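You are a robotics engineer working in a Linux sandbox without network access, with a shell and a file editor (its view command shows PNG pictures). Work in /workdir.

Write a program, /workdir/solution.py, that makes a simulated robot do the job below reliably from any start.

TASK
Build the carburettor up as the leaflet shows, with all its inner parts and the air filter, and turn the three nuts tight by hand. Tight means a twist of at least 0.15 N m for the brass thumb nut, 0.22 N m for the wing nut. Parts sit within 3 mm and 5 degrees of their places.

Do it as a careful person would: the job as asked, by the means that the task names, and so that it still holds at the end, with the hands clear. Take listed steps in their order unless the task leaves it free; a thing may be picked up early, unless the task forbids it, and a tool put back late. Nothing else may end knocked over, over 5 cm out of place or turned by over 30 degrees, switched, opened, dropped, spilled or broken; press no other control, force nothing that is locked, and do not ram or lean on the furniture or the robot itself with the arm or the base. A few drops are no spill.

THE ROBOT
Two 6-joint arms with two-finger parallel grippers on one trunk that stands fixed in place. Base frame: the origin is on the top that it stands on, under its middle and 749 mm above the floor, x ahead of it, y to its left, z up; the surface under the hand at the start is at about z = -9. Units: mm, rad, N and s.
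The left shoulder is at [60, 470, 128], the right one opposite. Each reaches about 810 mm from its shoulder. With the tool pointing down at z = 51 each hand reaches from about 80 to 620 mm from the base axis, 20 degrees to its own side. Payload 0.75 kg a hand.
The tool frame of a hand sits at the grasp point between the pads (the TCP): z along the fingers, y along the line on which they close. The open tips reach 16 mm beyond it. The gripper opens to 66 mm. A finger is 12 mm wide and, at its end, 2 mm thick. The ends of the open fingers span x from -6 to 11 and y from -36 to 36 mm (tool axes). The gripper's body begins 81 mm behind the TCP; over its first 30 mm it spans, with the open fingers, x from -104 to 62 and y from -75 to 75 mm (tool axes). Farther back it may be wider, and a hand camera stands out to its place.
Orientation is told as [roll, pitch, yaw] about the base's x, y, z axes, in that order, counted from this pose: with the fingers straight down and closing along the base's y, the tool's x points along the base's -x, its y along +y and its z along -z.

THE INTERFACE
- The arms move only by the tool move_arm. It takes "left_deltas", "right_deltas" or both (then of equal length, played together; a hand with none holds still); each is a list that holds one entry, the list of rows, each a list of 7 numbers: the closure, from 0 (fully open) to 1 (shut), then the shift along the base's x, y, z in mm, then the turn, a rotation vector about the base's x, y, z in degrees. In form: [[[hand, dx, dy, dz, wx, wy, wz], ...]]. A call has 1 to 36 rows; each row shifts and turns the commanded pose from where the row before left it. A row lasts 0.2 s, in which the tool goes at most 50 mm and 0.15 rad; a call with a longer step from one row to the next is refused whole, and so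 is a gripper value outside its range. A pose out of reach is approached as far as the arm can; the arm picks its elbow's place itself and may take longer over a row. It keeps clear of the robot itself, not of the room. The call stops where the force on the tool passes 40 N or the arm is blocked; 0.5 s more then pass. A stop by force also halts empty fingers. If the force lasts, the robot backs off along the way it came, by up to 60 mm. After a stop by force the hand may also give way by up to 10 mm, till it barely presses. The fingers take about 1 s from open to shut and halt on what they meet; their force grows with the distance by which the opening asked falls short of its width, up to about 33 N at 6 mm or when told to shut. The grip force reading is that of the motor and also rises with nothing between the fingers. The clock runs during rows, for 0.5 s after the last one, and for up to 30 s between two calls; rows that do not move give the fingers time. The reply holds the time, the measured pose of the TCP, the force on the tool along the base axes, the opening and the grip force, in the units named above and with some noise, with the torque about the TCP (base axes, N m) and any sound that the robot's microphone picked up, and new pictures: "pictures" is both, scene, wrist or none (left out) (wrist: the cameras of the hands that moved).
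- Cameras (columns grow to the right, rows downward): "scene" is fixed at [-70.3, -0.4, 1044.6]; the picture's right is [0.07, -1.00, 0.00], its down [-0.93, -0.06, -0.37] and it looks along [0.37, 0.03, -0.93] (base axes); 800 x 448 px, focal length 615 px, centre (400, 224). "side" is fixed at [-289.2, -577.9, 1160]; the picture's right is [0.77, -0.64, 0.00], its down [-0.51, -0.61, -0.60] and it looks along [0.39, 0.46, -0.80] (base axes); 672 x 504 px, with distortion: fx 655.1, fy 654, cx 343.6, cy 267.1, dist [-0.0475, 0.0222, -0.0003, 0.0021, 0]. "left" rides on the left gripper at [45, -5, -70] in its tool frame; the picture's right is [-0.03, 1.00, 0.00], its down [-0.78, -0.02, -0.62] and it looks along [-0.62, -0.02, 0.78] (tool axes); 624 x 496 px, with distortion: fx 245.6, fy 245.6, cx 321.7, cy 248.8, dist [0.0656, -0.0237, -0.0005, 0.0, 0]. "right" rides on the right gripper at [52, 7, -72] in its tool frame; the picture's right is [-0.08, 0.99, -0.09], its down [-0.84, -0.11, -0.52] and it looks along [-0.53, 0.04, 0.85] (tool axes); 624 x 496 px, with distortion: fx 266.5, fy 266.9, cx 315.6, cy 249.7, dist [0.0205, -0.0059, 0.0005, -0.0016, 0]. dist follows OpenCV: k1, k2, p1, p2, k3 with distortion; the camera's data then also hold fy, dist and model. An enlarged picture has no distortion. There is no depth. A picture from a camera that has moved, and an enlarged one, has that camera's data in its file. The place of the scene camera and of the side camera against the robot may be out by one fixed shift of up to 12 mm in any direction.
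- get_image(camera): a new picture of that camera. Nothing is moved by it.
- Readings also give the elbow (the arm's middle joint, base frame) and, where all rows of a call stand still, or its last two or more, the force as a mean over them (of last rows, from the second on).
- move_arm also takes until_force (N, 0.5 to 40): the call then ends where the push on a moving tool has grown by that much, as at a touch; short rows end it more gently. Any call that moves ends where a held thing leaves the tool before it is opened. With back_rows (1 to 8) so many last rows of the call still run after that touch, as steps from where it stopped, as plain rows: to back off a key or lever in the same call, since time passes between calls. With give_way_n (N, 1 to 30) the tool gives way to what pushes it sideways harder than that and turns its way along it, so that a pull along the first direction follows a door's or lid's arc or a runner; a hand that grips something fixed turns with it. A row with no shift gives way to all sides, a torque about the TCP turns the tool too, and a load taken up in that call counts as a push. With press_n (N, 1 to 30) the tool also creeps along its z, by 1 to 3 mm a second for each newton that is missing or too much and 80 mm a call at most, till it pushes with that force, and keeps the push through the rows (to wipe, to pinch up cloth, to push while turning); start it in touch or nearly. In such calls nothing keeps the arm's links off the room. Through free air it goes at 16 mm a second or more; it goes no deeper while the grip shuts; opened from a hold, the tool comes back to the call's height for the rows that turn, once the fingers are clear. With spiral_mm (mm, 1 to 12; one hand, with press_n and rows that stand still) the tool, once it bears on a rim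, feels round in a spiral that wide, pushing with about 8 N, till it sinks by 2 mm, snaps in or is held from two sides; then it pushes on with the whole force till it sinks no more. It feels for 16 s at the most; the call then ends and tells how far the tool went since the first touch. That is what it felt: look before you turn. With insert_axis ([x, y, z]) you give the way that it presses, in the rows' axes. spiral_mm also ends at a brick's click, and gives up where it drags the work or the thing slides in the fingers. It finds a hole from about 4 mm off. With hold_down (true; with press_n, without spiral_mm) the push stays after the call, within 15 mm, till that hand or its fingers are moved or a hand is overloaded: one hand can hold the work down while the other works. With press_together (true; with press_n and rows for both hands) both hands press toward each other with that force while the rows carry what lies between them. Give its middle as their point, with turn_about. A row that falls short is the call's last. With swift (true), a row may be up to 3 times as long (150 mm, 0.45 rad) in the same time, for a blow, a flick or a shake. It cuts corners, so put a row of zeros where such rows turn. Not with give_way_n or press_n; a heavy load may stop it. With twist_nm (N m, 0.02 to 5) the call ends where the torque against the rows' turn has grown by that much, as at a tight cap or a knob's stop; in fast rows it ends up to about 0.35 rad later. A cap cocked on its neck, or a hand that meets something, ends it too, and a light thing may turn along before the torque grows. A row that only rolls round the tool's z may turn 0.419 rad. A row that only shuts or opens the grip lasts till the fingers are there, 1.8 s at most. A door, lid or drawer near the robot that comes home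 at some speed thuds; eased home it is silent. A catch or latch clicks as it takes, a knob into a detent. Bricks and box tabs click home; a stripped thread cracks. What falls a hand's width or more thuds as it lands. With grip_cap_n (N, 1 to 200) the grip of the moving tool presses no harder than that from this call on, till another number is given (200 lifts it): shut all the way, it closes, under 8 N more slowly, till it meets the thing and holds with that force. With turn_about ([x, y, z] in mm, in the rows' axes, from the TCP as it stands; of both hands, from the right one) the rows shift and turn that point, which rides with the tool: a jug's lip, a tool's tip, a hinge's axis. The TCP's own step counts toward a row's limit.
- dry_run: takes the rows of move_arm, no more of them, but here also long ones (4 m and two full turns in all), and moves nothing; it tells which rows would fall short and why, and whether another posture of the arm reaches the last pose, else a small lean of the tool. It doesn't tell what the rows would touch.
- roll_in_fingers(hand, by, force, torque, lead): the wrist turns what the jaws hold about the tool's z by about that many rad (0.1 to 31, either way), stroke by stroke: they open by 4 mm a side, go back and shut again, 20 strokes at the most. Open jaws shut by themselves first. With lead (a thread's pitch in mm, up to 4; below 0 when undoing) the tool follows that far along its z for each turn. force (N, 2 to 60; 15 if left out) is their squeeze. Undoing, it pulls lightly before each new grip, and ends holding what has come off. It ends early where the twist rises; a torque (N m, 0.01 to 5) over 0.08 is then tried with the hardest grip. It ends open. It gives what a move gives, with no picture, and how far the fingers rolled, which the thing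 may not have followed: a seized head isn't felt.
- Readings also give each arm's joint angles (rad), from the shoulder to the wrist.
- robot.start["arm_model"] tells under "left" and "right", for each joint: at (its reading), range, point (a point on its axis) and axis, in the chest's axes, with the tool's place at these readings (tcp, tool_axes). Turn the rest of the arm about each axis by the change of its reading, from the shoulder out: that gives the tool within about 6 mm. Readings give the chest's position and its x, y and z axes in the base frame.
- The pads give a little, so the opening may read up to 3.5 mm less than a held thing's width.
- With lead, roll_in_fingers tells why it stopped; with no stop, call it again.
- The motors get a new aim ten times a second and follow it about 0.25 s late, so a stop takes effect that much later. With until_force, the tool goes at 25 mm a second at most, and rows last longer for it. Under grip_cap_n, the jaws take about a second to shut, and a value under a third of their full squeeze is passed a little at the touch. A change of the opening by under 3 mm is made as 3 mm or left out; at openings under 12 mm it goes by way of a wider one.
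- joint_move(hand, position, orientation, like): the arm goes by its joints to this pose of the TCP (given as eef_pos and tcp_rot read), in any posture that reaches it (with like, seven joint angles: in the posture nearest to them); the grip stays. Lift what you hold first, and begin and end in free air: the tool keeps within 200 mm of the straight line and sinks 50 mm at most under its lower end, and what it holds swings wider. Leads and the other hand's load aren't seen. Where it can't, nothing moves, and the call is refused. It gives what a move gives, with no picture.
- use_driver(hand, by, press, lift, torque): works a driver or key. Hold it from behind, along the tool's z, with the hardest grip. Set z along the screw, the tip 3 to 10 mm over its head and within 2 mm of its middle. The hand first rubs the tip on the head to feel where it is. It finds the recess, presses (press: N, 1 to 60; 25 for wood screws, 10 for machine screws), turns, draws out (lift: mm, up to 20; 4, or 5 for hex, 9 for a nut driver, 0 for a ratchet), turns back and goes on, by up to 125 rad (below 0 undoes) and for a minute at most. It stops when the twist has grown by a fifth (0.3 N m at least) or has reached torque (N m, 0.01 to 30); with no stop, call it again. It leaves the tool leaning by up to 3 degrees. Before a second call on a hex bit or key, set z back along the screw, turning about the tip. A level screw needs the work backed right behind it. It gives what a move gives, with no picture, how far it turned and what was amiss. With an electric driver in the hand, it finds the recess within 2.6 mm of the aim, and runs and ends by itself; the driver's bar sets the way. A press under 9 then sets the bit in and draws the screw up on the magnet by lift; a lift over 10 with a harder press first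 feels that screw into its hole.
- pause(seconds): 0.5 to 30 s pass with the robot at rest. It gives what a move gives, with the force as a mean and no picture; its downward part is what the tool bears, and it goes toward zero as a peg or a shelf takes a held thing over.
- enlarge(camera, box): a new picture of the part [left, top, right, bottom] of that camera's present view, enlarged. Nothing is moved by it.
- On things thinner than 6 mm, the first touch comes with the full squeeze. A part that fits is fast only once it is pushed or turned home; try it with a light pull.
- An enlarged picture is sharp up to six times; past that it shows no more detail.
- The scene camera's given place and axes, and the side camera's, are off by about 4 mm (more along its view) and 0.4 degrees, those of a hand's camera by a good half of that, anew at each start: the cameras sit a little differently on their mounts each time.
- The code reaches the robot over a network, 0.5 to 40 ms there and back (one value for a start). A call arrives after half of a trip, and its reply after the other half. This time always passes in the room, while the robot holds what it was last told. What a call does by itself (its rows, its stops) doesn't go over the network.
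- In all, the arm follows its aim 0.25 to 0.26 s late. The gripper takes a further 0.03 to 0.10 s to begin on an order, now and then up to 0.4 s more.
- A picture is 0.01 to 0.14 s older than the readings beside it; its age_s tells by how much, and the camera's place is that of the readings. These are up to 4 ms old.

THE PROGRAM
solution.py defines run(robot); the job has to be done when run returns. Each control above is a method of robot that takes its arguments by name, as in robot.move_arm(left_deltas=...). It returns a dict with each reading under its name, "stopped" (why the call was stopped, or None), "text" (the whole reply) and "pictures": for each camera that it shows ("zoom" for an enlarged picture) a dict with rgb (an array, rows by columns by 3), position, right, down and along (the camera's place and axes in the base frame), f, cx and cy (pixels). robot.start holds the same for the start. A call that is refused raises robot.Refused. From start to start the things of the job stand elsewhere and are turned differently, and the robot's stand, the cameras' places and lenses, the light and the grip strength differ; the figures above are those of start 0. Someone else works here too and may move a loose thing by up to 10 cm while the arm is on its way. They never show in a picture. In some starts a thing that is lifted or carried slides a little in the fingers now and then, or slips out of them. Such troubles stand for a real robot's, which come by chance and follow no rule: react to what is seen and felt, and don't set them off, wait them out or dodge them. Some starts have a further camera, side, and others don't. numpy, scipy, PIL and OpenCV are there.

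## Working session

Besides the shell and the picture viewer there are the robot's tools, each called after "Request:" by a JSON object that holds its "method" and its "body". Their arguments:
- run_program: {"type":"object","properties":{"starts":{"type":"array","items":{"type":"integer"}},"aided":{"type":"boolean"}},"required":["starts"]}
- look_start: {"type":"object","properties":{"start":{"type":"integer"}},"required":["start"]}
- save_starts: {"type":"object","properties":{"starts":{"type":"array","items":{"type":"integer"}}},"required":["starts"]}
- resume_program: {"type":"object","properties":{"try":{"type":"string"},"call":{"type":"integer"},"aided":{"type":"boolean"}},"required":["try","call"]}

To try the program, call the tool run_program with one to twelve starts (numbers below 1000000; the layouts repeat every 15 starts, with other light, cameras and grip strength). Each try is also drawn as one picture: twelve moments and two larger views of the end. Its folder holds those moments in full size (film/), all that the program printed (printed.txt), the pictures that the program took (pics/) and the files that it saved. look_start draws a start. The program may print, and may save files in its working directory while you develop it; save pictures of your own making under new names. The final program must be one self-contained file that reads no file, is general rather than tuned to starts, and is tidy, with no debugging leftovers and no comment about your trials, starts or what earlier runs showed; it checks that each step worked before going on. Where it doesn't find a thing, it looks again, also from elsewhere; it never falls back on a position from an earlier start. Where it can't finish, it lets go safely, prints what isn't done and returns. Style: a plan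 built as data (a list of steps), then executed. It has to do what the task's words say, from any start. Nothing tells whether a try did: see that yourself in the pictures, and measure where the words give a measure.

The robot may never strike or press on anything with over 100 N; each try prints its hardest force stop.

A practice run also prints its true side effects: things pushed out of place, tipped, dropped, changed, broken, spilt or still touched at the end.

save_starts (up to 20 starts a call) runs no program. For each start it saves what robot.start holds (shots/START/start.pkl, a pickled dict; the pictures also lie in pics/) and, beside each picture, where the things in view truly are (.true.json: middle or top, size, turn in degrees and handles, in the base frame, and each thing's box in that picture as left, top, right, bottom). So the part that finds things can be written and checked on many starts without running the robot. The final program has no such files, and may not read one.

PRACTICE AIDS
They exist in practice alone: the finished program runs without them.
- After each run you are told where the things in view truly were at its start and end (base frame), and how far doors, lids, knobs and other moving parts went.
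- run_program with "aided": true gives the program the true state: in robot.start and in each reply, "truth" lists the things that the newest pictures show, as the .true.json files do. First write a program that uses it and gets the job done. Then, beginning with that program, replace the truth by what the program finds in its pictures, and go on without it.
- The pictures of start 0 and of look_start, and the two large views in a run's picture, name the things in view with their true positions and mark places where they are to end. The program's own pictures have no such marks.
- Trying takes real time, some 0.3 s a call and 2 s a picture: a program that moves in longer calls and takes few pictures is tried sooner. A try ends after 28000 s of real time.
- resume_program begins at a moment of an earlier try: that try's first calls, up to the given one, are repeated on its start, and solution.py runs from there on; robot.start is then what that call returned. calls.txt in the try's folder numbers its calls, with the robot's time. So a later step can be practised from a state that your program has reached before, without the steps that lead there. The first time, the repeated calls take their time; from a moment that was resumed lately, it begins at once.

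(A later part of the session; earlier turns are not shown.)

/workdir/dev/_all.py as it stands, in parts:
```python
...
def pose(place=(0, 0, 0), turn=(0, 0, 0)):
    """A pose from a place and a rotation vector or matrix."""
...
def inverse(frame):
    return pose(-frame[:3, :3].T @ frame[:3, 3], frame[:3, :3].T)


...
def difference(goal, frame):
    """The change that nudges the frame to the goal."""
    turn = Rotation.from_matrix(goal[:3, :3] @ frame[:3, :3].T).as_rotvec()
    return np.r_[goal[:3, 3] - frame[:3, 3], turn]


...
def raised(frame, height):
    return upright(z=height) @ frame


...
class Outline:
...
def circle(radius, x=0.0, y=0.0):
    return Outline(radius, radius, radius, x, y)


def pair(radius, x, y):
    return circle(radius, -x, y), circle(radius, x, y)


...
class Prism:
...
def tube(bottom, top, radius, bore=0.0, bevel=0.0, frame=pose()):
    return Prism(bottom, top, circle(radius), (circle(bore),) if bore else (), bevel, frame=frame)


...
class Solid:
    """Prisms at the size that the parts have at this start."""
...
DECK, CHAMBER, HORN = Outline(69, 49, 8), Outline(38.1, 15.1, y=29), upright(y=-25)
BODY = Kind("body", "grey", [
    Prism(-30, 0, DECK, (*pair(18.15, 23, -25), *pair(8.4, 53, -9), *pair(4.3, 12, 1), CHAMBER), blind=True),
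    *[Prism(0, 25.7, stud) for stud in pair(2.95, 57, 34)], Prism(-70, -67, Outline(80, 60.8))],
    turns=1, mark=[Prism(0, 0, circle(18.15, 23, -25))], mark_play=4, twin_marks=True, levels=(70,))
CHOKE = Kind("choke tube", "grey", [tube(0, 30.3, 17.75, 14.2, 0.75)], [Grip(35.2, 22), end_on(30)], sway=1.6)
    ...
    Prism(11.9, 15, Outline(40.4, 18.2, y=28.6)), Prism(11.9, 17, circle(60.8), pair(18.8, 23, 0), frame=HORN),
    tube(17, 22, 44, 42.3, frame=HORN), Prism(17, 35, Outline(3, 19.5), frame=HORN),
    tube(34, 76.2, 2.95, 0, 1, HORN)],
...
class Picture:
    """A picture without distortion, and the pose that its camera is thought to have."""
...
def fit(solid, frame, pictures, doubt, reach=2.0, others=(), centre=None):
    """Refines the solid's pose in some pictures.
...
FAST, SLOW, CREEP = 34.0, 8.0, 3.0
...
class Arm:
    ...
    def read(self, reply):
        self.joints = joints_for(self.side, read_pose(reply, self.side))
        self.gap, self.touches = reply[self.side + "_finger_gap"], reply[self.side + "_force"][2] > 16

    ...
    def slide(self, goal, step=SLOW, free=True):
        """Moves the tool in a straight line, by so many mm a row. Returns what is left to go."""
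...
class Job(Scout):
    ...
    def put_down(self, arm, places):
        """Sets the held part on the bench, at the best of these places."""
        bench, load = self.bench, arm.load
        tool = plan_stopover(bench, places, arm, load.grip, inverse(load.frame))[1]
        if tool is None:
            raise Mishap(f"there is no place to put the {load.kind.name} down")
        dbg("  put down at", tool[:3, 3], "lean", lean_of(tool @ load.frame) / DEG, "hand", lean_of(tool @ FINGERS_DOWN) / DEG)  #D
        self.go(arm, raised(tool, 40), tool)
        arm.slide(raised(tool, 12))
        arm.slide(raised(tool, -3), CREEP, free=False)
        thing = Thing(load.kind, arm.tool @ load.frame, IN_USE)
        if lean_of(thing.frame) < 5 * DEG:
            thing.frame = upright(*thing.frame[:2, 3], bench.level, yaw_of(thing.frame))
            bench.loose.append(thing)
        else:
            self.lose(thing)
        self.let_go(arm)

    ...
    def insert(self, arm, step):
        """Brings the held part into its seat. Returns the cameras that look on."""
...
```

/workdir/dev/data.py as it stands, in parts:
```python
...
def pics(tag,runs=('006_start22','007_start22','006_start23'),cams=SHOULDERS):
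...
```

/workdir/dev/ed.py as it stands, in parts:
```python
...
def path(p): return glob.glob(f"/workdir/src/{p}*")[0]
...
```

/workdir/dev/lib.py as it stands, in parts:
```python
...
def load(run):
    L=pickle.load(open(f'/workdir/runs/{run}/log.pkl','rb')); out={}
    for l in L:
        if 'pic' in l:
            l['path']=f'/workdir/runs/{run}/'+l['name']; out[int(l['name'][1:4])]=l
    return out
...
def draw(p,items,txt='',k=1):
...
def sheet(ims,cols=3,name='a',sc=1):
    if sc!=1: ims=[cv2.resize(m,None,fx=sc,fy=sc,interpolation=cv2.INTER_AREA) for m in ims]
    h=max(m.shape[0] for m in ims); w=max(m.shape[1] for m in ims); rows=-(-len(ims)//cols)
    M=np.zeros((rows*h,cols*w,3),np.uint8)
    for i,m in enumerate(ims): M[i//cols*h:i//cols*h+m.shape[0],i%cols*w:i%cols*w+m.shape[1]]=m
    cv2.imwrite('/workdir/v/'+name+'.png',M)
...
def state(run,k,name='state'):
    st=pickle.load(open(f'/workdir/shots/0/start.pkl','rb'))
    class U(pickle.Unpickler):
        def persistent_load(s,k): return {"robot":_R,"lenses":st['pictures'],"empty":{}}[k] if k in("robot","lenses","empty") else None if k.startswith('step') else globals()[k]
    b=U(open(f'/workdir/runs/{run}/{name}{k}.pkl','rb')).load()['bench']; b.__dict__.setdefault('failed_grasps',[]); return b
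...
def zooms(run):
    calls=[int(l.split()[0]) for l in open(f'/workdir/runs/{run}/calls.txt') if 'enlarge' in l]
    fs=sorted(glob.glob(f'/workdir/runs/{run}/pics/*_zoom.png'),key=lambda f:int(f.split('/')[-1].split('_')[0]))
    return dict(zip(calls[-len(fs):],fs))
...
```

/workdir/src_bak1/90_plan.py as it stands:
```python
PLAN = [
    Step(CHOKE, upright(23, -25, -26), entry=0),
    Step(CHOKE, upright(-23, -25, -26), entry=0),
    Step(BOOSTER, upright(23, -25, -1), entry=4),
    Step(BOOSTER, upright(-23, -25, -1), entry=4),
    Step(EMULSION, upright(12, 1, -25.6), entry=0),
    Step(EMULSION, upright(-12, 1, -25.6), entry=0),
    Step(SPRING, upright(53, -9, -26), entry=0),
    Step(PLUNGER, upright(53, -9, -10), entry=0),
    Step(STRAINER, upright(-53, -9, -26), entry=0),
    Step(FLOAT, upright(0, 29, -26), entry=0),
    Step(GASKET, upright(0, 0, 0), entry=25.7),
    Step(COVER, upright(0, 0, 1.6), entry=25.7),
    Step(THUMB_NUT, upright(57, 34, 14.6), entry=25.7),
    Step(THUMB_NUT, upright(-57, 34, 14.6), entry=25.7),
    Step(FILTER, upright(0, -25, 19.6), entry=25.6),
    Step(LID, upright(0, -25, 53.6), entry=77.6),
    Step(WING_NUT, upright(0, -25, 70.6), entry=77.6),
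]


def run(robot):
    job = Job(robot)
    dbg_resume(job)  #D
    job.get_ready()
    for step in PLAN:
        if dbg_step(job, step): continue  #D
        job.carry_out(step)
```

View /workdir/v/a.png

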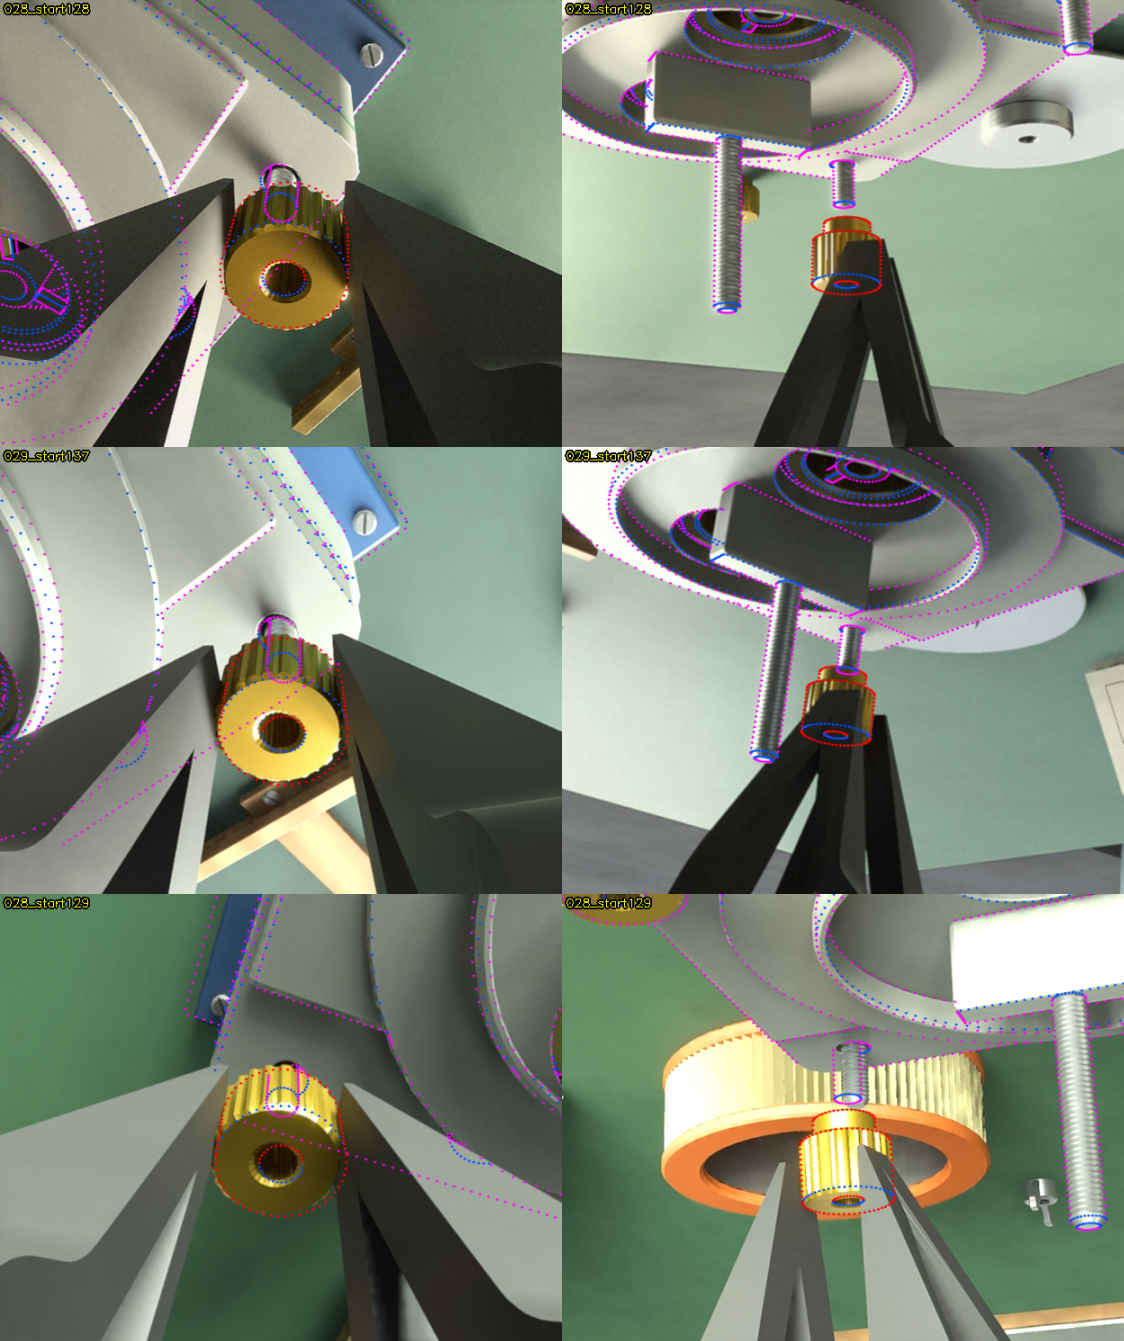

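```bash
cd /workdir && cat > /tmp/b3.py <<'E'
import sys; sys.path.insert(0,'/workdir/dev')
from lib import *
truez={135:6,137:7,138:13,139:14,141:6,146:8,147:8,148:11}
for f in sorted(glob.glob(f'runs/02[89]*/state0.pkl')):
    run=f.split('/')[1]; b=state(run,0); Z=zooms(run); fh=open(f'runs/{run}/pics.pkl','rb'); C=[]
    L=open(f'runs/{run}/log.txt').read(); off=len(open(f'runs/{run}/calls.txt').read().splitlines())-int(L.splitlines()[-1].split('|')[1])
    for _ in range(16):
        n,c,txt,frame,focal,centre,mask,items=pickle.load(fh)
        if txt.split()[0] in('left','right') and c+off in Z:
            d=json.load(open(Z[c+off][:-3]+'json')); d['rgb']=cv2.imread(Z[c+off])[:,:,::-1]; p=Picture(d,frame); p.masked=cv2.imdecode(mask,0)
            top=Solid(BODY.prisms[:3],b.scale); F=fit(top,items[0][1],[p],[3]*3+[.01]*3,1); p.frame=inverse(F.frame)@frame; C.append(p)
    best=max((fit(Solid([Prism(z,z+2.9,Outline(hx,hy))],1),pose(),C,[.5,.5,.05,.001,.001,.002],1,[(top,pose())]).support,z,hx,hy) for z in np.arange(-73,-64,1.5) for hx,hy in[(80*s,60.8*s) for s in np.arange(.92,1.03,.015)])
    k=int(run[9:]); print(run,b.scale,np.array(best),'per scale',np.array(best[1:])/b.scale,'level %.1f'%b.level, 'true %.1f'%(truez[k]-15.1*b.scale) if k in truez else '',flush=True)
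E
timeout 560 python /tmp/b3.py
```

```text
028_start125 0.936 [  0.77 -65.5   73.6   55.94] per scale [-69.98  78.63  59.76] level 0.5 
028_start128 0.947 [  0.67 -67.    74.8   56.85] per scale [-70.75  78.99  60.03] level -4.5 
028_start129 0.97 [  0.78 -67.    76.    57.76] per scale [-69.07  78.35  59.55] level 0.8 
028_start130 0.968 [  0.8  -65.5   76.    57.76] per scale [-67.67  78.51  59.67] level -4.2 
028_start131 0.972 [  0.77 -65.5   76.    57.76] per scale [-67.39  78.19  59.42] level -3.4 
028_start132 0.945 [  0.71 -67.    74.8   56.85] per scale [-70.9   79.15  60.16] level -4.7 
028_start133 0.972 [  0.67 -68.5   77.2   58.67] per scale [-70.47  79.42  60.36] level -1.0 
028_start134 0.964 [  0.83 -67.    76.    57.76] per scale [-69.5   78.84  59.92] level -1.0 
029_start135 0.991 [  0.66 -65.5   77.2   58.67] per scale [-66.09  77.9   59.2 ] level -6.9 true -9.0
029_start137 0.967 [  0.76 -67.    76.    57.76] per scale [-69.29  78.59  59.73] level -3.6 true -7.6
029_start138 0.952 [  0.81 -65.5   74.8   56.85] per scale [-68.8   78.57  59.71] level 3.3 true -1.4
029_start139 0.961 [  0.76 -67.    76.    57.76] per scale [-69.72  79.08  60.1 ] level 1.2 true -0.5
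029_start141 0.936 [  0.86 -65.5   73.6   55.94] per scale [-69.98  78.63  59.76] level -6.4 true -8.1
029_start146 0.973 [  0.72 -65.5   76.    57.76] per scale [-67.32  78.11  59.36] level -3.3 true -6.7
029_start147 0.945 [  0.71 -65.5   73.6   55.94] per scale [-69.31  77.88  59.19] level -4.3 true -6.3
029_start148 0.972 [  0.63 -68.5   78.4   59.58] per scale [-70.47  80.66  61.3 ] level 0.6 true -3.7
```

```bash
cd /workdir && cat > /tmp/b4.py <<'E'
import sys; sys.path.insert(0,'/workdir/dev')
from lib import *
cases=[]
for f in sorted(glob.glob(f'runs/02[89]*/state0.pkl')):
    run=f.split('/')[1]; b=state(run,0); Z=zooms(run); fh=open(f'runs/{run}/pics.pkl','rb'); C=[]
    L=open(f'runs/{run}/log.txt').read(); off=len(open(f'runs/{run}/calls.txt').read().splitlines())-int(L.splitlines()[-1].split('|')[1])
    for _ in range(16):
        n,c,txt,frame,focal,centre,mask,items=pickle.load(fh)
        if txt.split()[0] in('left','right') and c+off in Z:
            d=json.load(open(Z[c+off][:-3]+'json')); d['rgb']=cv2.imread(Z[c+off])[:,:,::-1]; p=Picture(d,frame); p.masked=cv2.imdecode(mask,0); C.append((b.scale,items[0][1],p))
    cases+=C[len(cases)%3::4]
def model(t,hx,hy,D,dx,dy,H,r,rb,rw,re_,cx,cy):
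    return [Prism(-D,0,Outline(dx,dy,8),(*pair(rb,23,-25),*pair(rw,53,-9),*pair(re_,12,1),Outline(cx,cy,y=29)),blind=True),*[Prism(0,H,s) for s in pair(r,57,34)],Prism(-72.2,-72.2+t,Outline(hx,hy))]
def score(x): return np.mean([fit(Solid(model(*x),sc),fr,[p],[3]*3+[.01]*3,1).support for sc,fr,p in cases])
x=np.array([4,80,60,30,69,49,25.7,2.95,18.15,8.4,4.3,38.1,15.1]); s=score(x)
print(len(cases),np.mean([fit(Solid(BODY.prisms,sc),fr,[p],[3]*3+[.01]*3,1).support for sc,fr,p in cases]),s,flush=True)
for d in .6,.2:
    for i in range(len(x)):
        for sg in 1,-1:
            m=False
            while True:
                y=x.copy(); y[i]+=sg*d; t=score(y)
                if t<s+.001: break
                x,s,m=y,t,True
            if m: break
    print(x,s,flush=True)
E
cat > /tmp/e4.py <<'E'
s=open('/workdir/dev/tune.py').read()
s=s.replace("M={\n","""M={
'cover':((11,),[11.9,69,49,18.8,9,3.5,15,40.4,18.2,28.6,17,60.8,22,44,42.3,35,3,19.5,76.2,.01,.01],lambda h,dx,dy,rb,rw,rs,h2,bx,by,y0,h3,R,h4,R2,r2,h5,wx,wy,H,bv,bv2:[
    Prism(0, h, Outline(dx,dy,8), (*pair(rb, 23, -25), *pair(rw, 53, -9), *pair(rs, 57, 34))),
    Prism(h, h2, Outline(bx, by, y=y0),bevel=bv*(bv>.1)), Prism(h, h3, circle(R), pair(rb, 23, 0), frame=HORN),
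    tube(h3, h4, R2, r2, frame=HORN), Prism(h3, h5, Outline(wx, wy),bevel=bv2*(bv2>.1), frame=HORN), tube(34, H, 2.95, 0, 1, HORN)]),
""")
open('/workdir/dev/tune.py','w').write(s)
E
python /tmp/e4.py; (python dev/tune.py cover > /tmp/t1.log 2>&1 &); timeout 550 python /tmp/b4.py; cat /tmp/t1.log
```

```text
48 0.844645335594913 0.8329072887969614
[ 4.   79.4  60.6  30.   69.   49.   25.7   2.95 18.15  8.4   4.3  38.1  15.1 ] 0.8447873895898947
[ 4.   79.4  60.8  30.   69.   49.   25.7   2.95 18.15  8.4   4.3  38.1  15.1 ] 0.8457931764918402
cover 20 [11.9  69.   49.   18.8   9.    3.5  15.   40.4  18.2  28.6  17.   60.8  22.   44.   42.3  35.    3.   19.5  76.2   0.01  0.01] [0.77, 0.661]
```

```bash
cd /workdir && sed -e '/^    best=max/,$d' /tmp/b3.py > /tmp/b5.py && cat >> /tmp/b5.py <<'E'
    S=Solid([Prism(-72.2,-68.2,Outline(79.4,60.8))],b.scale); F=fit(S,pose(),C,[3,3,3,.001,.001,.03],3,[(top,pose())])
    print(run,b.scale,'%.2f'%F.support,difference(F.frame,pose())*[1,1,1,57,57,57],flush=True)
    if run.endswith('129'): sheet([draw(p,[(S,pose()),(top,pose())]) for p in C[:4]],2,sc=.9)
E
python /tmp/b5.py; cat /tmp/t1.log
```

```text
028_start125 0.936 0.74 [ 0.4  -0.03  1.79  0.02  0.   -0.02]
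028_start128 0.947 0.68 [ 0.58  0.16  1.4   0.02  0.01 -0.15]
028_start129 0.97 0.74 [ 0.51  0.09  1.77  0.02  0.01 -0.06]
028_start130 0.968 0.74 [0.55 0.03 1.9  0.02 0.04 0.03]
028_start131 0.972 0.76 [ 0.38 -0.11  1.91  0.02  0.01 -0.07]
028_start132 0.945 0.73 [ 0.38 -0.05  2.11  0.02  0.01 -0.03]
028_start133 0.972 0.69 [ 0.64 -0.03  1.72  0.01  0.02 -0.04]
028_start134 0.964 0.67 [ 0.48  0.18  1.66 -0.01  0.01 -0.01]
029_start135 0.991 0.71 [ 0.45 -0.06  1.98  0.02  0.02 -0.05]
029_start137 0.967 0.73 [ 0.41  0.16  1.74  0.   -0.    0.12]
029_start138 0.952 0.76 [ 0.4   0.06  1.6   0.02  0.02 -0.07]
029_start139 0.961 0.75 [ 0.51 -0.01  1.61  0.01  0.02 -0.1 ]
029_start141 0.936 0.77 [ 0.53  0.03  2.22  0.02  0.01 -0.24]
029_start146 0.973 0.63 [-0.21  0.01  0.46 -0.01  0.01 -0.1 ]
029_start147 0.945 0.72 [ 0.54  0.78  2.69 -0.   -0.   -0.39]
029_start148 0.972 0.67 [-0.76  0.03  1.16  0.02 -0.01  0.04]
cover 20 [11.9  69.   49.   18.8   9.    3.5  15.   40.4  18.2  28.6  17.   60.8  22.   44.   42.3  35.    3.   19.5  76.2   0.01  0.01] [0.77, 0.661]
    [11.9  69.   49.   18.8   9.    3.5  15.   40.4  18.2  28.6  17.   60.8  22.   44.   42.3  35.4   3.   19.5  76.2   0.41  0.01] [0.778, 0.667]
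```

View /workdir/v/a.png

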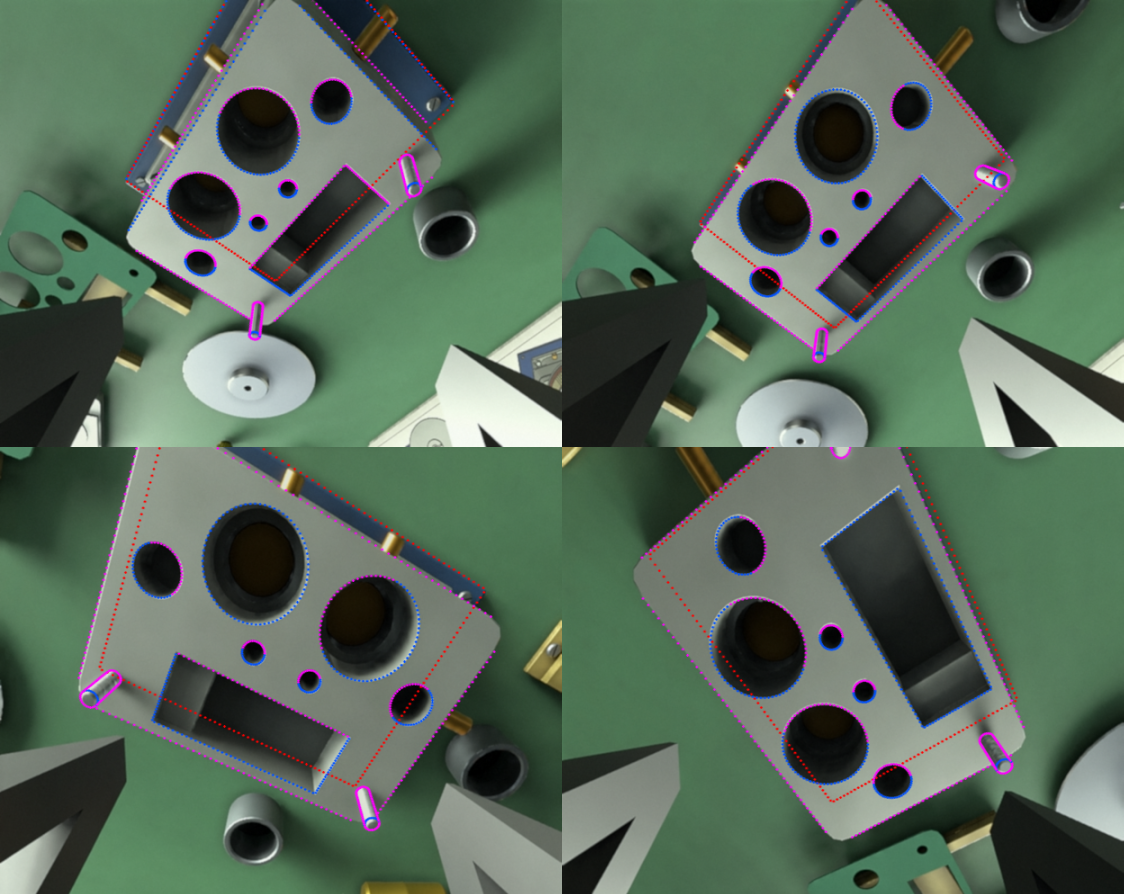

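```bash
cd /workdir && sed -i 's/x=np.array(\[4,80,60,/x=np.array([5.9,79,60.6,/; s/for i in range(len(x)):/for i in range(3):/; s/for d in .6,.2/for d in .4,.2/' /tmp/b4.py && python /tmp/b4.py; cat /tmp/t1.log | tail -1
```

```text
48 0.844645335594913 0.8476416989409769
[ 5.9  79.   61.   30.   69.   49.   25.7   2.95 18.15  8.4   4.3  38.1  15.1 ] 0.8494337386643377
[ 5.9  78.8  61.   30.   69.   49.   25.7   2.95 18.15  8.4   4.3  38.1  15.1 ] 0.8505067356982866
    [11.9  69.   49.   18.8   9.    3.5  15.   40.4  18.2  28.6  17.   60.8  22.   44.   42.3  35.4   3.   19.5  76.2   0.41  0.01] [0.778, 0.667]
```

```bash
cd /workdir && cat > /tmp/e5.py <<'E'
import sys; sys.path.insert(0,'/workdir/dev'); from ed import *
sub('25','Prism(-70, -67, Outline(80, 60.8))','Prism(-72, -66, Outline(79, 61))')
sub('25','levels=(70,)','levels=(72,)')
sub('25','Prism(17, 35, Outline(3, 19.5)','Prism(17, 35.4, Outline(3, 19.5)')
sub('80','arm.slide(raised(tool, -3), CREEP, free=False)','arm.slide(raised(tool, -2), CREEP, free=False)')
E
python /tmp/e5.py; sed -i "s/ST={.*/ST={'now':strategy(.0075,retry=0),'noretry':strategy(.0075),'.004':strategy(.004,1),'.002':strategy(.002,1),'.001':strategy(.001,1)}/" dev/bodyfit.py; (python dev/bodyfit.py 12 15 > /tmp/t1.log 2>&1 &); python dev/bodyfit.py 13 11 > /tmp/t2.log 2>&1; sleep 20; cat /tmp/t1.log /tmp/t2.log
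```

```text
thumb nut 23
  now       support 0.613 disagreement [0.17 0.42 0.55 0.81]
  noretry   support 0.615 disagreement [0.16 0.42 0.55 0.81]
  .004      support 0.620 disagreement [0.26 0.49 0.58 0.68]
  .002      support 0.630 disagreement [0.21 0.36 0.57 0.67]
  .001      support 0.628 disagreement [0.21 0.38 0.47 0.77]
filter lid 15
  now       support 0.693 disagreement [0.4  0.62 0.79 0.79]
  noretry   support 0.693 disagreement [0.4  0.62 0.79 0.79]
  .004      support 0.713 disagreement [0.12 0.35 0.64 0.78]
  .002      support 0.725 disagreement [0.15 0.3  0.54 0.64]
  .001      support 0.721 disagreement [0.26 0.27 0.37 0.5 ]
thumb nut 24
  now       support 0.580 disagreement [0.26 0.42 0.78 1.93]
  noretry   support 0.579 disagreement [0.26 0.42 0.78 1.15]
  .004      support 0.595 disagreement [0.18 0.36 0.9  1.16]
  .002      support 0.599 disagreement [0.16 0.27 0.82 1.15]
  .001      support 0.596 disagreement [0.19 0.31 0.9  1.05]
top cover 22
  now       support 0.628 disagreement [0.21 0.4  0.79 1.01]
  noretry   support 0.654 disagreement [0.14 0.3  0.6  0.92]
  .004      support 0.672 disagreement [0.09 0.25 0.49 0.79]
  .002      support 0.675 disagreement [0.11 0.22 0.43 0.71]
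  .001      support 0.675 disagreement [0.12 0.26 0.38 0.68]
```

```bash
cd /workdir && wc -l src/* && cat src/60_bench*
```

```text
   104 src/10_geometry.py
    50 src/15_kinematics.py
   231 src/20_shapes.py
   112 src/25_parts.py
   230 src/30_vision.py
    95 src/35_search.py
   116 src/40_calibration.py
   245 src/50_arm.py
   274 src/60_bench.py
   273 src/70_planning.py
   156 src/75_scout.py
   448 src/80_job.py
    38 src/90_plan.py
  2372 total
# ---------------------------------------------------------------------------------------------
# The bench: what stands where, and the looks that tell it
# ---------------------------------------------------------------------------------------------

POSSIBLE, SURE, IN_USE = 0.25, 0.55, 2.0
STOCK = {FILTER: 1, LID: 1, GASKET: 1, COVER: 1, RACK: 1, BOOSTER: 2, CHOKE: 2, STRAINER: 1,
         THUMB_NUT: 2, FLOAT: 1, WING_NUT: 1}
POLE = Solid([tube(-20, 60, 52), tube(0, 105, 33), tube(0, 500, 26, frame=pose((0, 0, 95), (0, -0.33, 0)))])
ARM_BASE = Solid([Prism(-20, 12, Outline(150, 102, x=-48)), tube(0, 85, 72), tube(0, 170, 50)])
BULK = Solid([Prism(-200, -81, Outline(83, 75, x=-21)), Prism(-100, -56, Outline(24, 34, x=60)),
              Prism(-81, 16, Outline(22, 50, x=4))])


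@dataclass(eq=False)
class Thing:
    """A loose part; the frame of one that is held is given in the tool's frame."""
    kind: Kind
    frame: np.ndarray
    likeness: float = 1.0
    grip: Grip = None


class Bench:
    def __init__(self, robot):
        self.robot = robot
        self.lenses = robot.start["pictures"]
        self.fixed = [name for name in ("scene", "side") if name in self.lenses]
        self.calibration = Calibration(robot.start)
        self.arms = {side: Arm(robot, side, self.calibration) for side in SHOULDERS}
        self.loose, self.seated = [], [(BODY, pose())]
        self.leaflet, self.bare_spots, self.failed_grasps, self.solids = [], [], [], {}
        self.fixtures = [(POLE, pose())] + [(ARM_BASE, upright(*place[:2])) for place in SHOULDERS.values()]

    @property
    def body(self):
        return self.calibration.body

    @property
    def scale(self):
        return round(self.calibration.scale, 3)

    @property
    def level(self):
        return self.body[2, 3] - BODY.levels[0] * self.scale

    def solid(self, kind):
        if (kind, self.scale) not in self.solids:
            self.solids[kind, self.scale] = Solid(kind.prisms, self.scale)
        return self.solids[kind, self.scale]

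    @property
    def assembly(self):
        """The body with the parts that are seated, and its pose."""
        stage = len(self.seated), self.scale
        if stage not in self.solids:
            prisms = [prism for kind, frame in self.seated for prism in moved(kind.prisms, frame)]
            self.solids[stage] = Solid(prisms, self.scale)
        return self.solids[stage], self.body

    def seat(self, step):
        return self.body @ scaled(dict(self.seated)[step.on] @ step.seat, self.scale)

    def middle(self, thing):
        return apply(thing.frame, self.solid(thing.kind).middle)

    def other(self, arm):
        return next(one for one in self.arms.values() if one is not arm)

    def things(self, but=None):
        """The solid and the pose of all that is known to stand on the bench."""
        loose = [(self.solid(one.kind), one.frame) for one in self.loose if one is not but]
        return loose + self.fixtures + self.leaflet + [self.assembly]

    def obstacles(self, arm):
        return self.things() + [(BULK, self.other(arm).tool)]

    def room(self, points):
        """How far each point is from the things that stand on the bench."""
        return np.min([solid.distance(frame, points) for solid, frame in self.things()], axis=0)

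    # Pictures

    def camera_frame(self, camera):
        mount = self.calibration.mount(camera)
        return self.arms[camera].tool @ mount if camera in self.arms else mount

    def enlarged(self, camera, corner, size):
        box = np.rint(np.r_[corner, corner + size]).astype(int).tolist()
        return self.robot.enlarge(camera=camera, box=box)["pictures"]["zoom"]

    def picture(self, camera, corner, size, pieces):
        """This part of a camera's view with the fingers masked, taken in so many pieces a side."""
        data = self.enlarged(camera, corner, size)
        if pieces > 1:
            piece = size / (pieces - 0.2)
            data = stitched(data, [self.enlarged(camera, corner + (size - piece) * k / (pieces - 1), piece)
                                   for k in np.ndindex(pieces, pieces)])
        picture = Picture(data, self.camera_frame(camera))
        for arm in self.arms.values():
            for finger in apply(arm.tool, Hand(arm.gap).fingers):
                for section in range(3):
                    picture.mask(finger[section:section + 2].reshape(-1, 3))
        return picture

    def look(self, camera, point, radius, pieces=1):
        """An enlarged picture of what lies within the radius of the point."""
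        whole = Picture(self.lenses[camera], self.camera_frame(camera))
        size = whole.size * np.clip(2 * radius * whole.pixels_per_mm(point) / whole.size[1], 1 / 6, 1)
        corner = np.clip(whole.project(point) - size / 2, 0, whole.size - size)
        return self.picture(camera, corner, size, pieces)

    def overview(self, camera):
        """All that the camera sees, in one sharp picture."""
        return self.picture(camera, np.zeros(2), np.array(self.lenses[camera]["rgb"].shape[1::-1]), 3)

    def body_in(self, picture, doubt, others):
        solid, body = self.assembly
        doubts = [doubt] * 3 + [doubt / 200] * 3
        frames = [body @ upright(yaw=yaw) for yaw, in lattice((doubt / 140, 0.04))]
        found = locate(solid, frames, [picture], 2 * doubt, doubts, others, step=max(1.0, doubt / 6))
        for reach in (8, 5, 3) if doubt > 3 else ():
            again = fit(solid, found.frame, [picture], doubts, reach, others)
            found = again if again.support > found.support - 0.02 else found
        return found

    def look_at_body(self, camera, point, radius, doubt=1.5, others=(), pieces=1):
        """A look in which the body is measured, for the calibration and for the camera's pose."""
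        picture = self.look(camera, point, radius, pieces)
        found = self.body_in(picture, doubt, others)
        if found.support < 0.55:
            found = max(found, self.body_in(picture, doubt + 5, others), key=attrgetter("support"))
        solid, body = self.assembly  #D
        dbg_pic(picture, [(solid, found.frame)], f"{camera} body {found.support:.2f} {difference(found.frame, body) * [1, 1, 1, 57, 57, 57]}", level=2)  #D
        if found.support < 0.35:
            return picture
        arm = self.arms.get(camera)
        if found.support > 0.6:
            self.calibration.add(camera, picture, found, *((arm.joints, arm.moment) if arm else ()))
            if self.calibration.surprise > 25: dbg("  surprise", camera, self.calibration.surprise)  #D
        picture.from_body = inverse(found.frame) @ picture.frame
        return picture

    def looks_at_body(self, cameras, point, radius, others, pieces=1):
        """Looks that are placed by the body in them; if none shows it, they keep their own poses."""
        pictures = [self.look_at_body(camera, point, radius, others=others, pieces=pieces) for camera in cameras]
        placed = [picture for picture in pictures if picture.from_body is not None]
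        for picture in placed:
            picture.frame = self.body @ picture.from_body
        return placed or pictures

    def look_at_fingers(self, arm):
        """Ties a hand's camera to its fingers."""
        picture = self.look(arm.side, apply(arm.tool, (3, 0, 4)), 40)
        picture.masked[:] = 0
        found = locate(Hand(arm.gap), [arm.tool], [picture], 5, [3] * 3 + [0.004] * 3, rise=6)
        dbg_pic(picture, [(Hand(arm.gap), found.frame)], f"fingers {found.support:.2f} {apply(inverse(arm.tool), found.frame[:3, 3])}")  #D
        return found.support > 0.45 and self.calibration.add(arm.side, picture, found, fingers=True)

    # Finding things

    def find_body(self, pictures):
        area = at_height(lattice((300, 2.5), (400, 2.5)) + (250, 0), -5)
        found = [one for picture in pictures for one in candidates(picture, BODY, USUAL_SCALE, area, 12)]
        score, frame = max(found, key=itemgetter(0), default=(0, None))
        dbg("body", score, frame[:3, 3], yaw_of(frame) / DEG)  #D
        if score > 0.35:
            self.calibration.begin(upright(*frame[:3, 3], yaw_of(frame)))
        return score > 0.35

    def find_leaflet(self, pictures):
        """The leaflet stands behind the body and leans back; its foot is where the paper begins."""
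        xs, ys, feet = np.arange(-400, 400, 5.0), np.arange(140, 400, 5.0), []
        ground = raised(self.body, self.level - self.body[2, 3])
        grid = apply(ground, np.stack(np.meshgrid(xs, ys, [0]), -1))
        for picture in pictures:
            paper = np.uint8(picture.share(grid, "paper") > 0.5)
            paper = cv2.morphologyEx(paper, cv2.MORPH_OPEN, np.ones((1, 41)), borderValue=0)
            rows = np.flatnonzero(paper.any(1))
            if len(rows) and rows[0] > 4:
                feet.append((ys[rows[0]] - 5, *xs[paper[rows[0]:rows[0] + 4].any(0)][[0, -1]]))
        if feet:
            foot, left, right = max(feet, key=lambda one: min(one[2] - one[1], 380) - one[0])
            board = Prism(0, 300, Outline((right - left) / 2 + 10, 60, y=60))
            self.leaflet = [(Solid([board]), ground @ pose(((left + right) / 2, foot, 0), (-20 * DEG, 0, 0)))]
        dbg("leaflet", feet)  #D

    def free_area(self, picture):
        """Points on the bench within reach that the picture shows."""
        area = at_height(lattice((400, 2.5), (640, 2.5)) + (200, 0), self.level)
        area = area[np.min([norm(area - place, axis=1) for place in SHOULDERS.values()], axis=0) < 640]
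        area = area[picture.cells(picture.project(area))[2] & (norm(area[:, :2], axis=1) > 55)]
        for solid, frame in [(Solid([Prism(-60, 25, DECK)], self.scale), self.body)] + self.leaflet:
            area = area[~solid.hides(frame, picture, area + (0, 0, 20))]
        return area

    def survey(self, pictures, kind, areas):
        """Where the pictures may show parts of this kind that aren't known yet, likeliest first."""
        found = []
        for picture, area in zip(pictures, areas):
            for thing in self.loose:
                if thing.likeness > SURE:
                    corner = self.solid(thing.kind).skin.max(0) - self.solid(thing.kind).middle
                    local = apply(inverse(thing.frame), area) - self.solid(thing.kind).middle
                    area = area[Outline(*corner[:2], corner[:2].min()).distance(local) > 2]
            found += [Thing(kind, frame, score) for score, frame in candidates(picture, kind, self.scale, area)]
        places = np.array([self.middle(thing) for thing in found])
        best = peaks([thing.likeness - POSSIBLE for thing in found], places, 6, self.solid(kind).radius)
        return [found[k] for k in best]

    def blots(self, picture, area, kind):
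        """Points where the bench shows something unknown that has this kind's colour and size."""
        solid, patches = self.solid(kind), area[:, None] + at_height(lattice((3, 3), (3, 3)), 0)
        shares = picture.share(patches, kind.colours) - picture.share(patches, "green")
        area, shares = area[shares > 0.35], shares[shares > 0.35]
        for other, frame in self.things():
            shares[other.hides(frame, picture, area, 6)] = 0
        return area[peaks(shares * on_bench(picture, area, solid.radius + 12) - 0.3, area, 3, 60)]

    def fallen(self, kind, frame, pictures, seat):
        """The likeliest pose in the pictures of a part that has fallen from the frame."""
        solid = self.solid(kind)
        middle, step, reach = apply(frame, solid.middle), 2.4 + solid.radius / 50, 110 - solid.radius
        half = max(middle[2] - self.level, 0) / 2 + 10
        places = lattice((reach, step), (reach, step), (half, step)) + (*middle[:2], self.level + half)
        room = np.minimum(self.room(places), places[:, 2] - self.level)
        places = places[(room > -4) & (room < solid.radius + 3)]
        around = places[:, None] + 0.5 * solid.radius * lattice((1, 1), (1, 1), (1, 1))
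        places = places[np.mean([picture.share(around, kind.colours) > 0 for picture in pictures], axis=0) > 0.5]
        twins = [one.frame for one in self.loose if one.kind is kind]
        twins += [self.body @ scaled(place, self.scale) for one, place in self.seated if one is kind]
        others = [(other, place) for other, place in self.things() if other.distance(place, [middle])[0] < 120]

        def odds(place):
            """How well this pose goes with the part's colour and with the things that are known."""
            core = apply(place, solid.core)
            if any(norm(apply(twin - place, solid.middle)) < 8 for twin in twins):
                return 0.0
            overlap = np.maximum(np.maximum(-self.room(core), self.level - core[:, 2]), 0).mean()
            share = np.mean([picture.share(core, kind.colours) for picture in pictures])
            return min(1.0, 0.5 + share) / (1 + overlap ** 2)

        scores, frames = zip(*tumbled_poses(kind, solid, pictures, np.r_[places, [middle]], yaw_of(frame), step), (0, seat))
        marks = np.array([np.r_[apply(place, solid.middle), place[:3, 2] * solid.radius] for place in frames])
        starts = [frames[k] for k in peaks(np.multiply(scores, list(map(odds, frames))), marks, 16, 8)]
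        found = []
        for start in starts + [seat]:
            turns = ways_round(kind, 0.25) if kind.turns > 1 else [pose()]
            place = locate(solid, [start @ turn for turn in turns], pictures, 2, [4] * 3 + [0.2] * 3, others, 3, 2).frame
            place = fit(solid, place, pictures, [4] * 3 + [0.2] * 3, 2, others).frame
            supports = [fit(solid, place, [picture], [1] * 3 + [0.03] * 3, 1, others).support for picture in pictures]
            found.append(Thing(kind, place, np.mean(supports) * odds(place)))
        dbg("  fallen", kind.name, len(places), np.array([t.likeness for t in found]))  #D
        return max(found, key=attrgetter("likeness"))

    def free_spots(self, radius):
        """Bare points of the bench with nothing within the radius."""
        return self.bare_spots[self.room(self.bare_spots) > radius]

    def take_stock(self, pictures):
        areas = [self.free_area(picture) for picture in pictures]
        for kind, count in STOCK.items():
            found = self.survey(pictures, kind, areas)
            dbg(kind.name, [(round(t.likeness, 2), self.middle(t).round()) for t in found[:count + 1]])  #D
            self.loose += found[:count]
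            if kind is RACK and found:
                self.loose += [Thing(part, found[0].frame @ scaled(slot, self.scale)) for part, slot in RACK_SLOTS]
        spots = at_height(lattice((180, 15), (300, 15)) + (280, 0), self.level)
        discs = spots[:, None] + at_height(lattice((25, 5), (25, 5)), 0)
        self.bare_spots = spots[np.any([picture.share(discs, "green") > 0.95 for picture in pictures], axis=0)]
        self.bare_spots = self.free_spots(25)
        dbg("bare", len(self.bare_spots))  #D
        for picture in pictures: dbg_pic(picture, [(self.solid(t.kind), t.frame) for t in self.loose] + self.fixtures + self.leaflet, "stock")  #D
```

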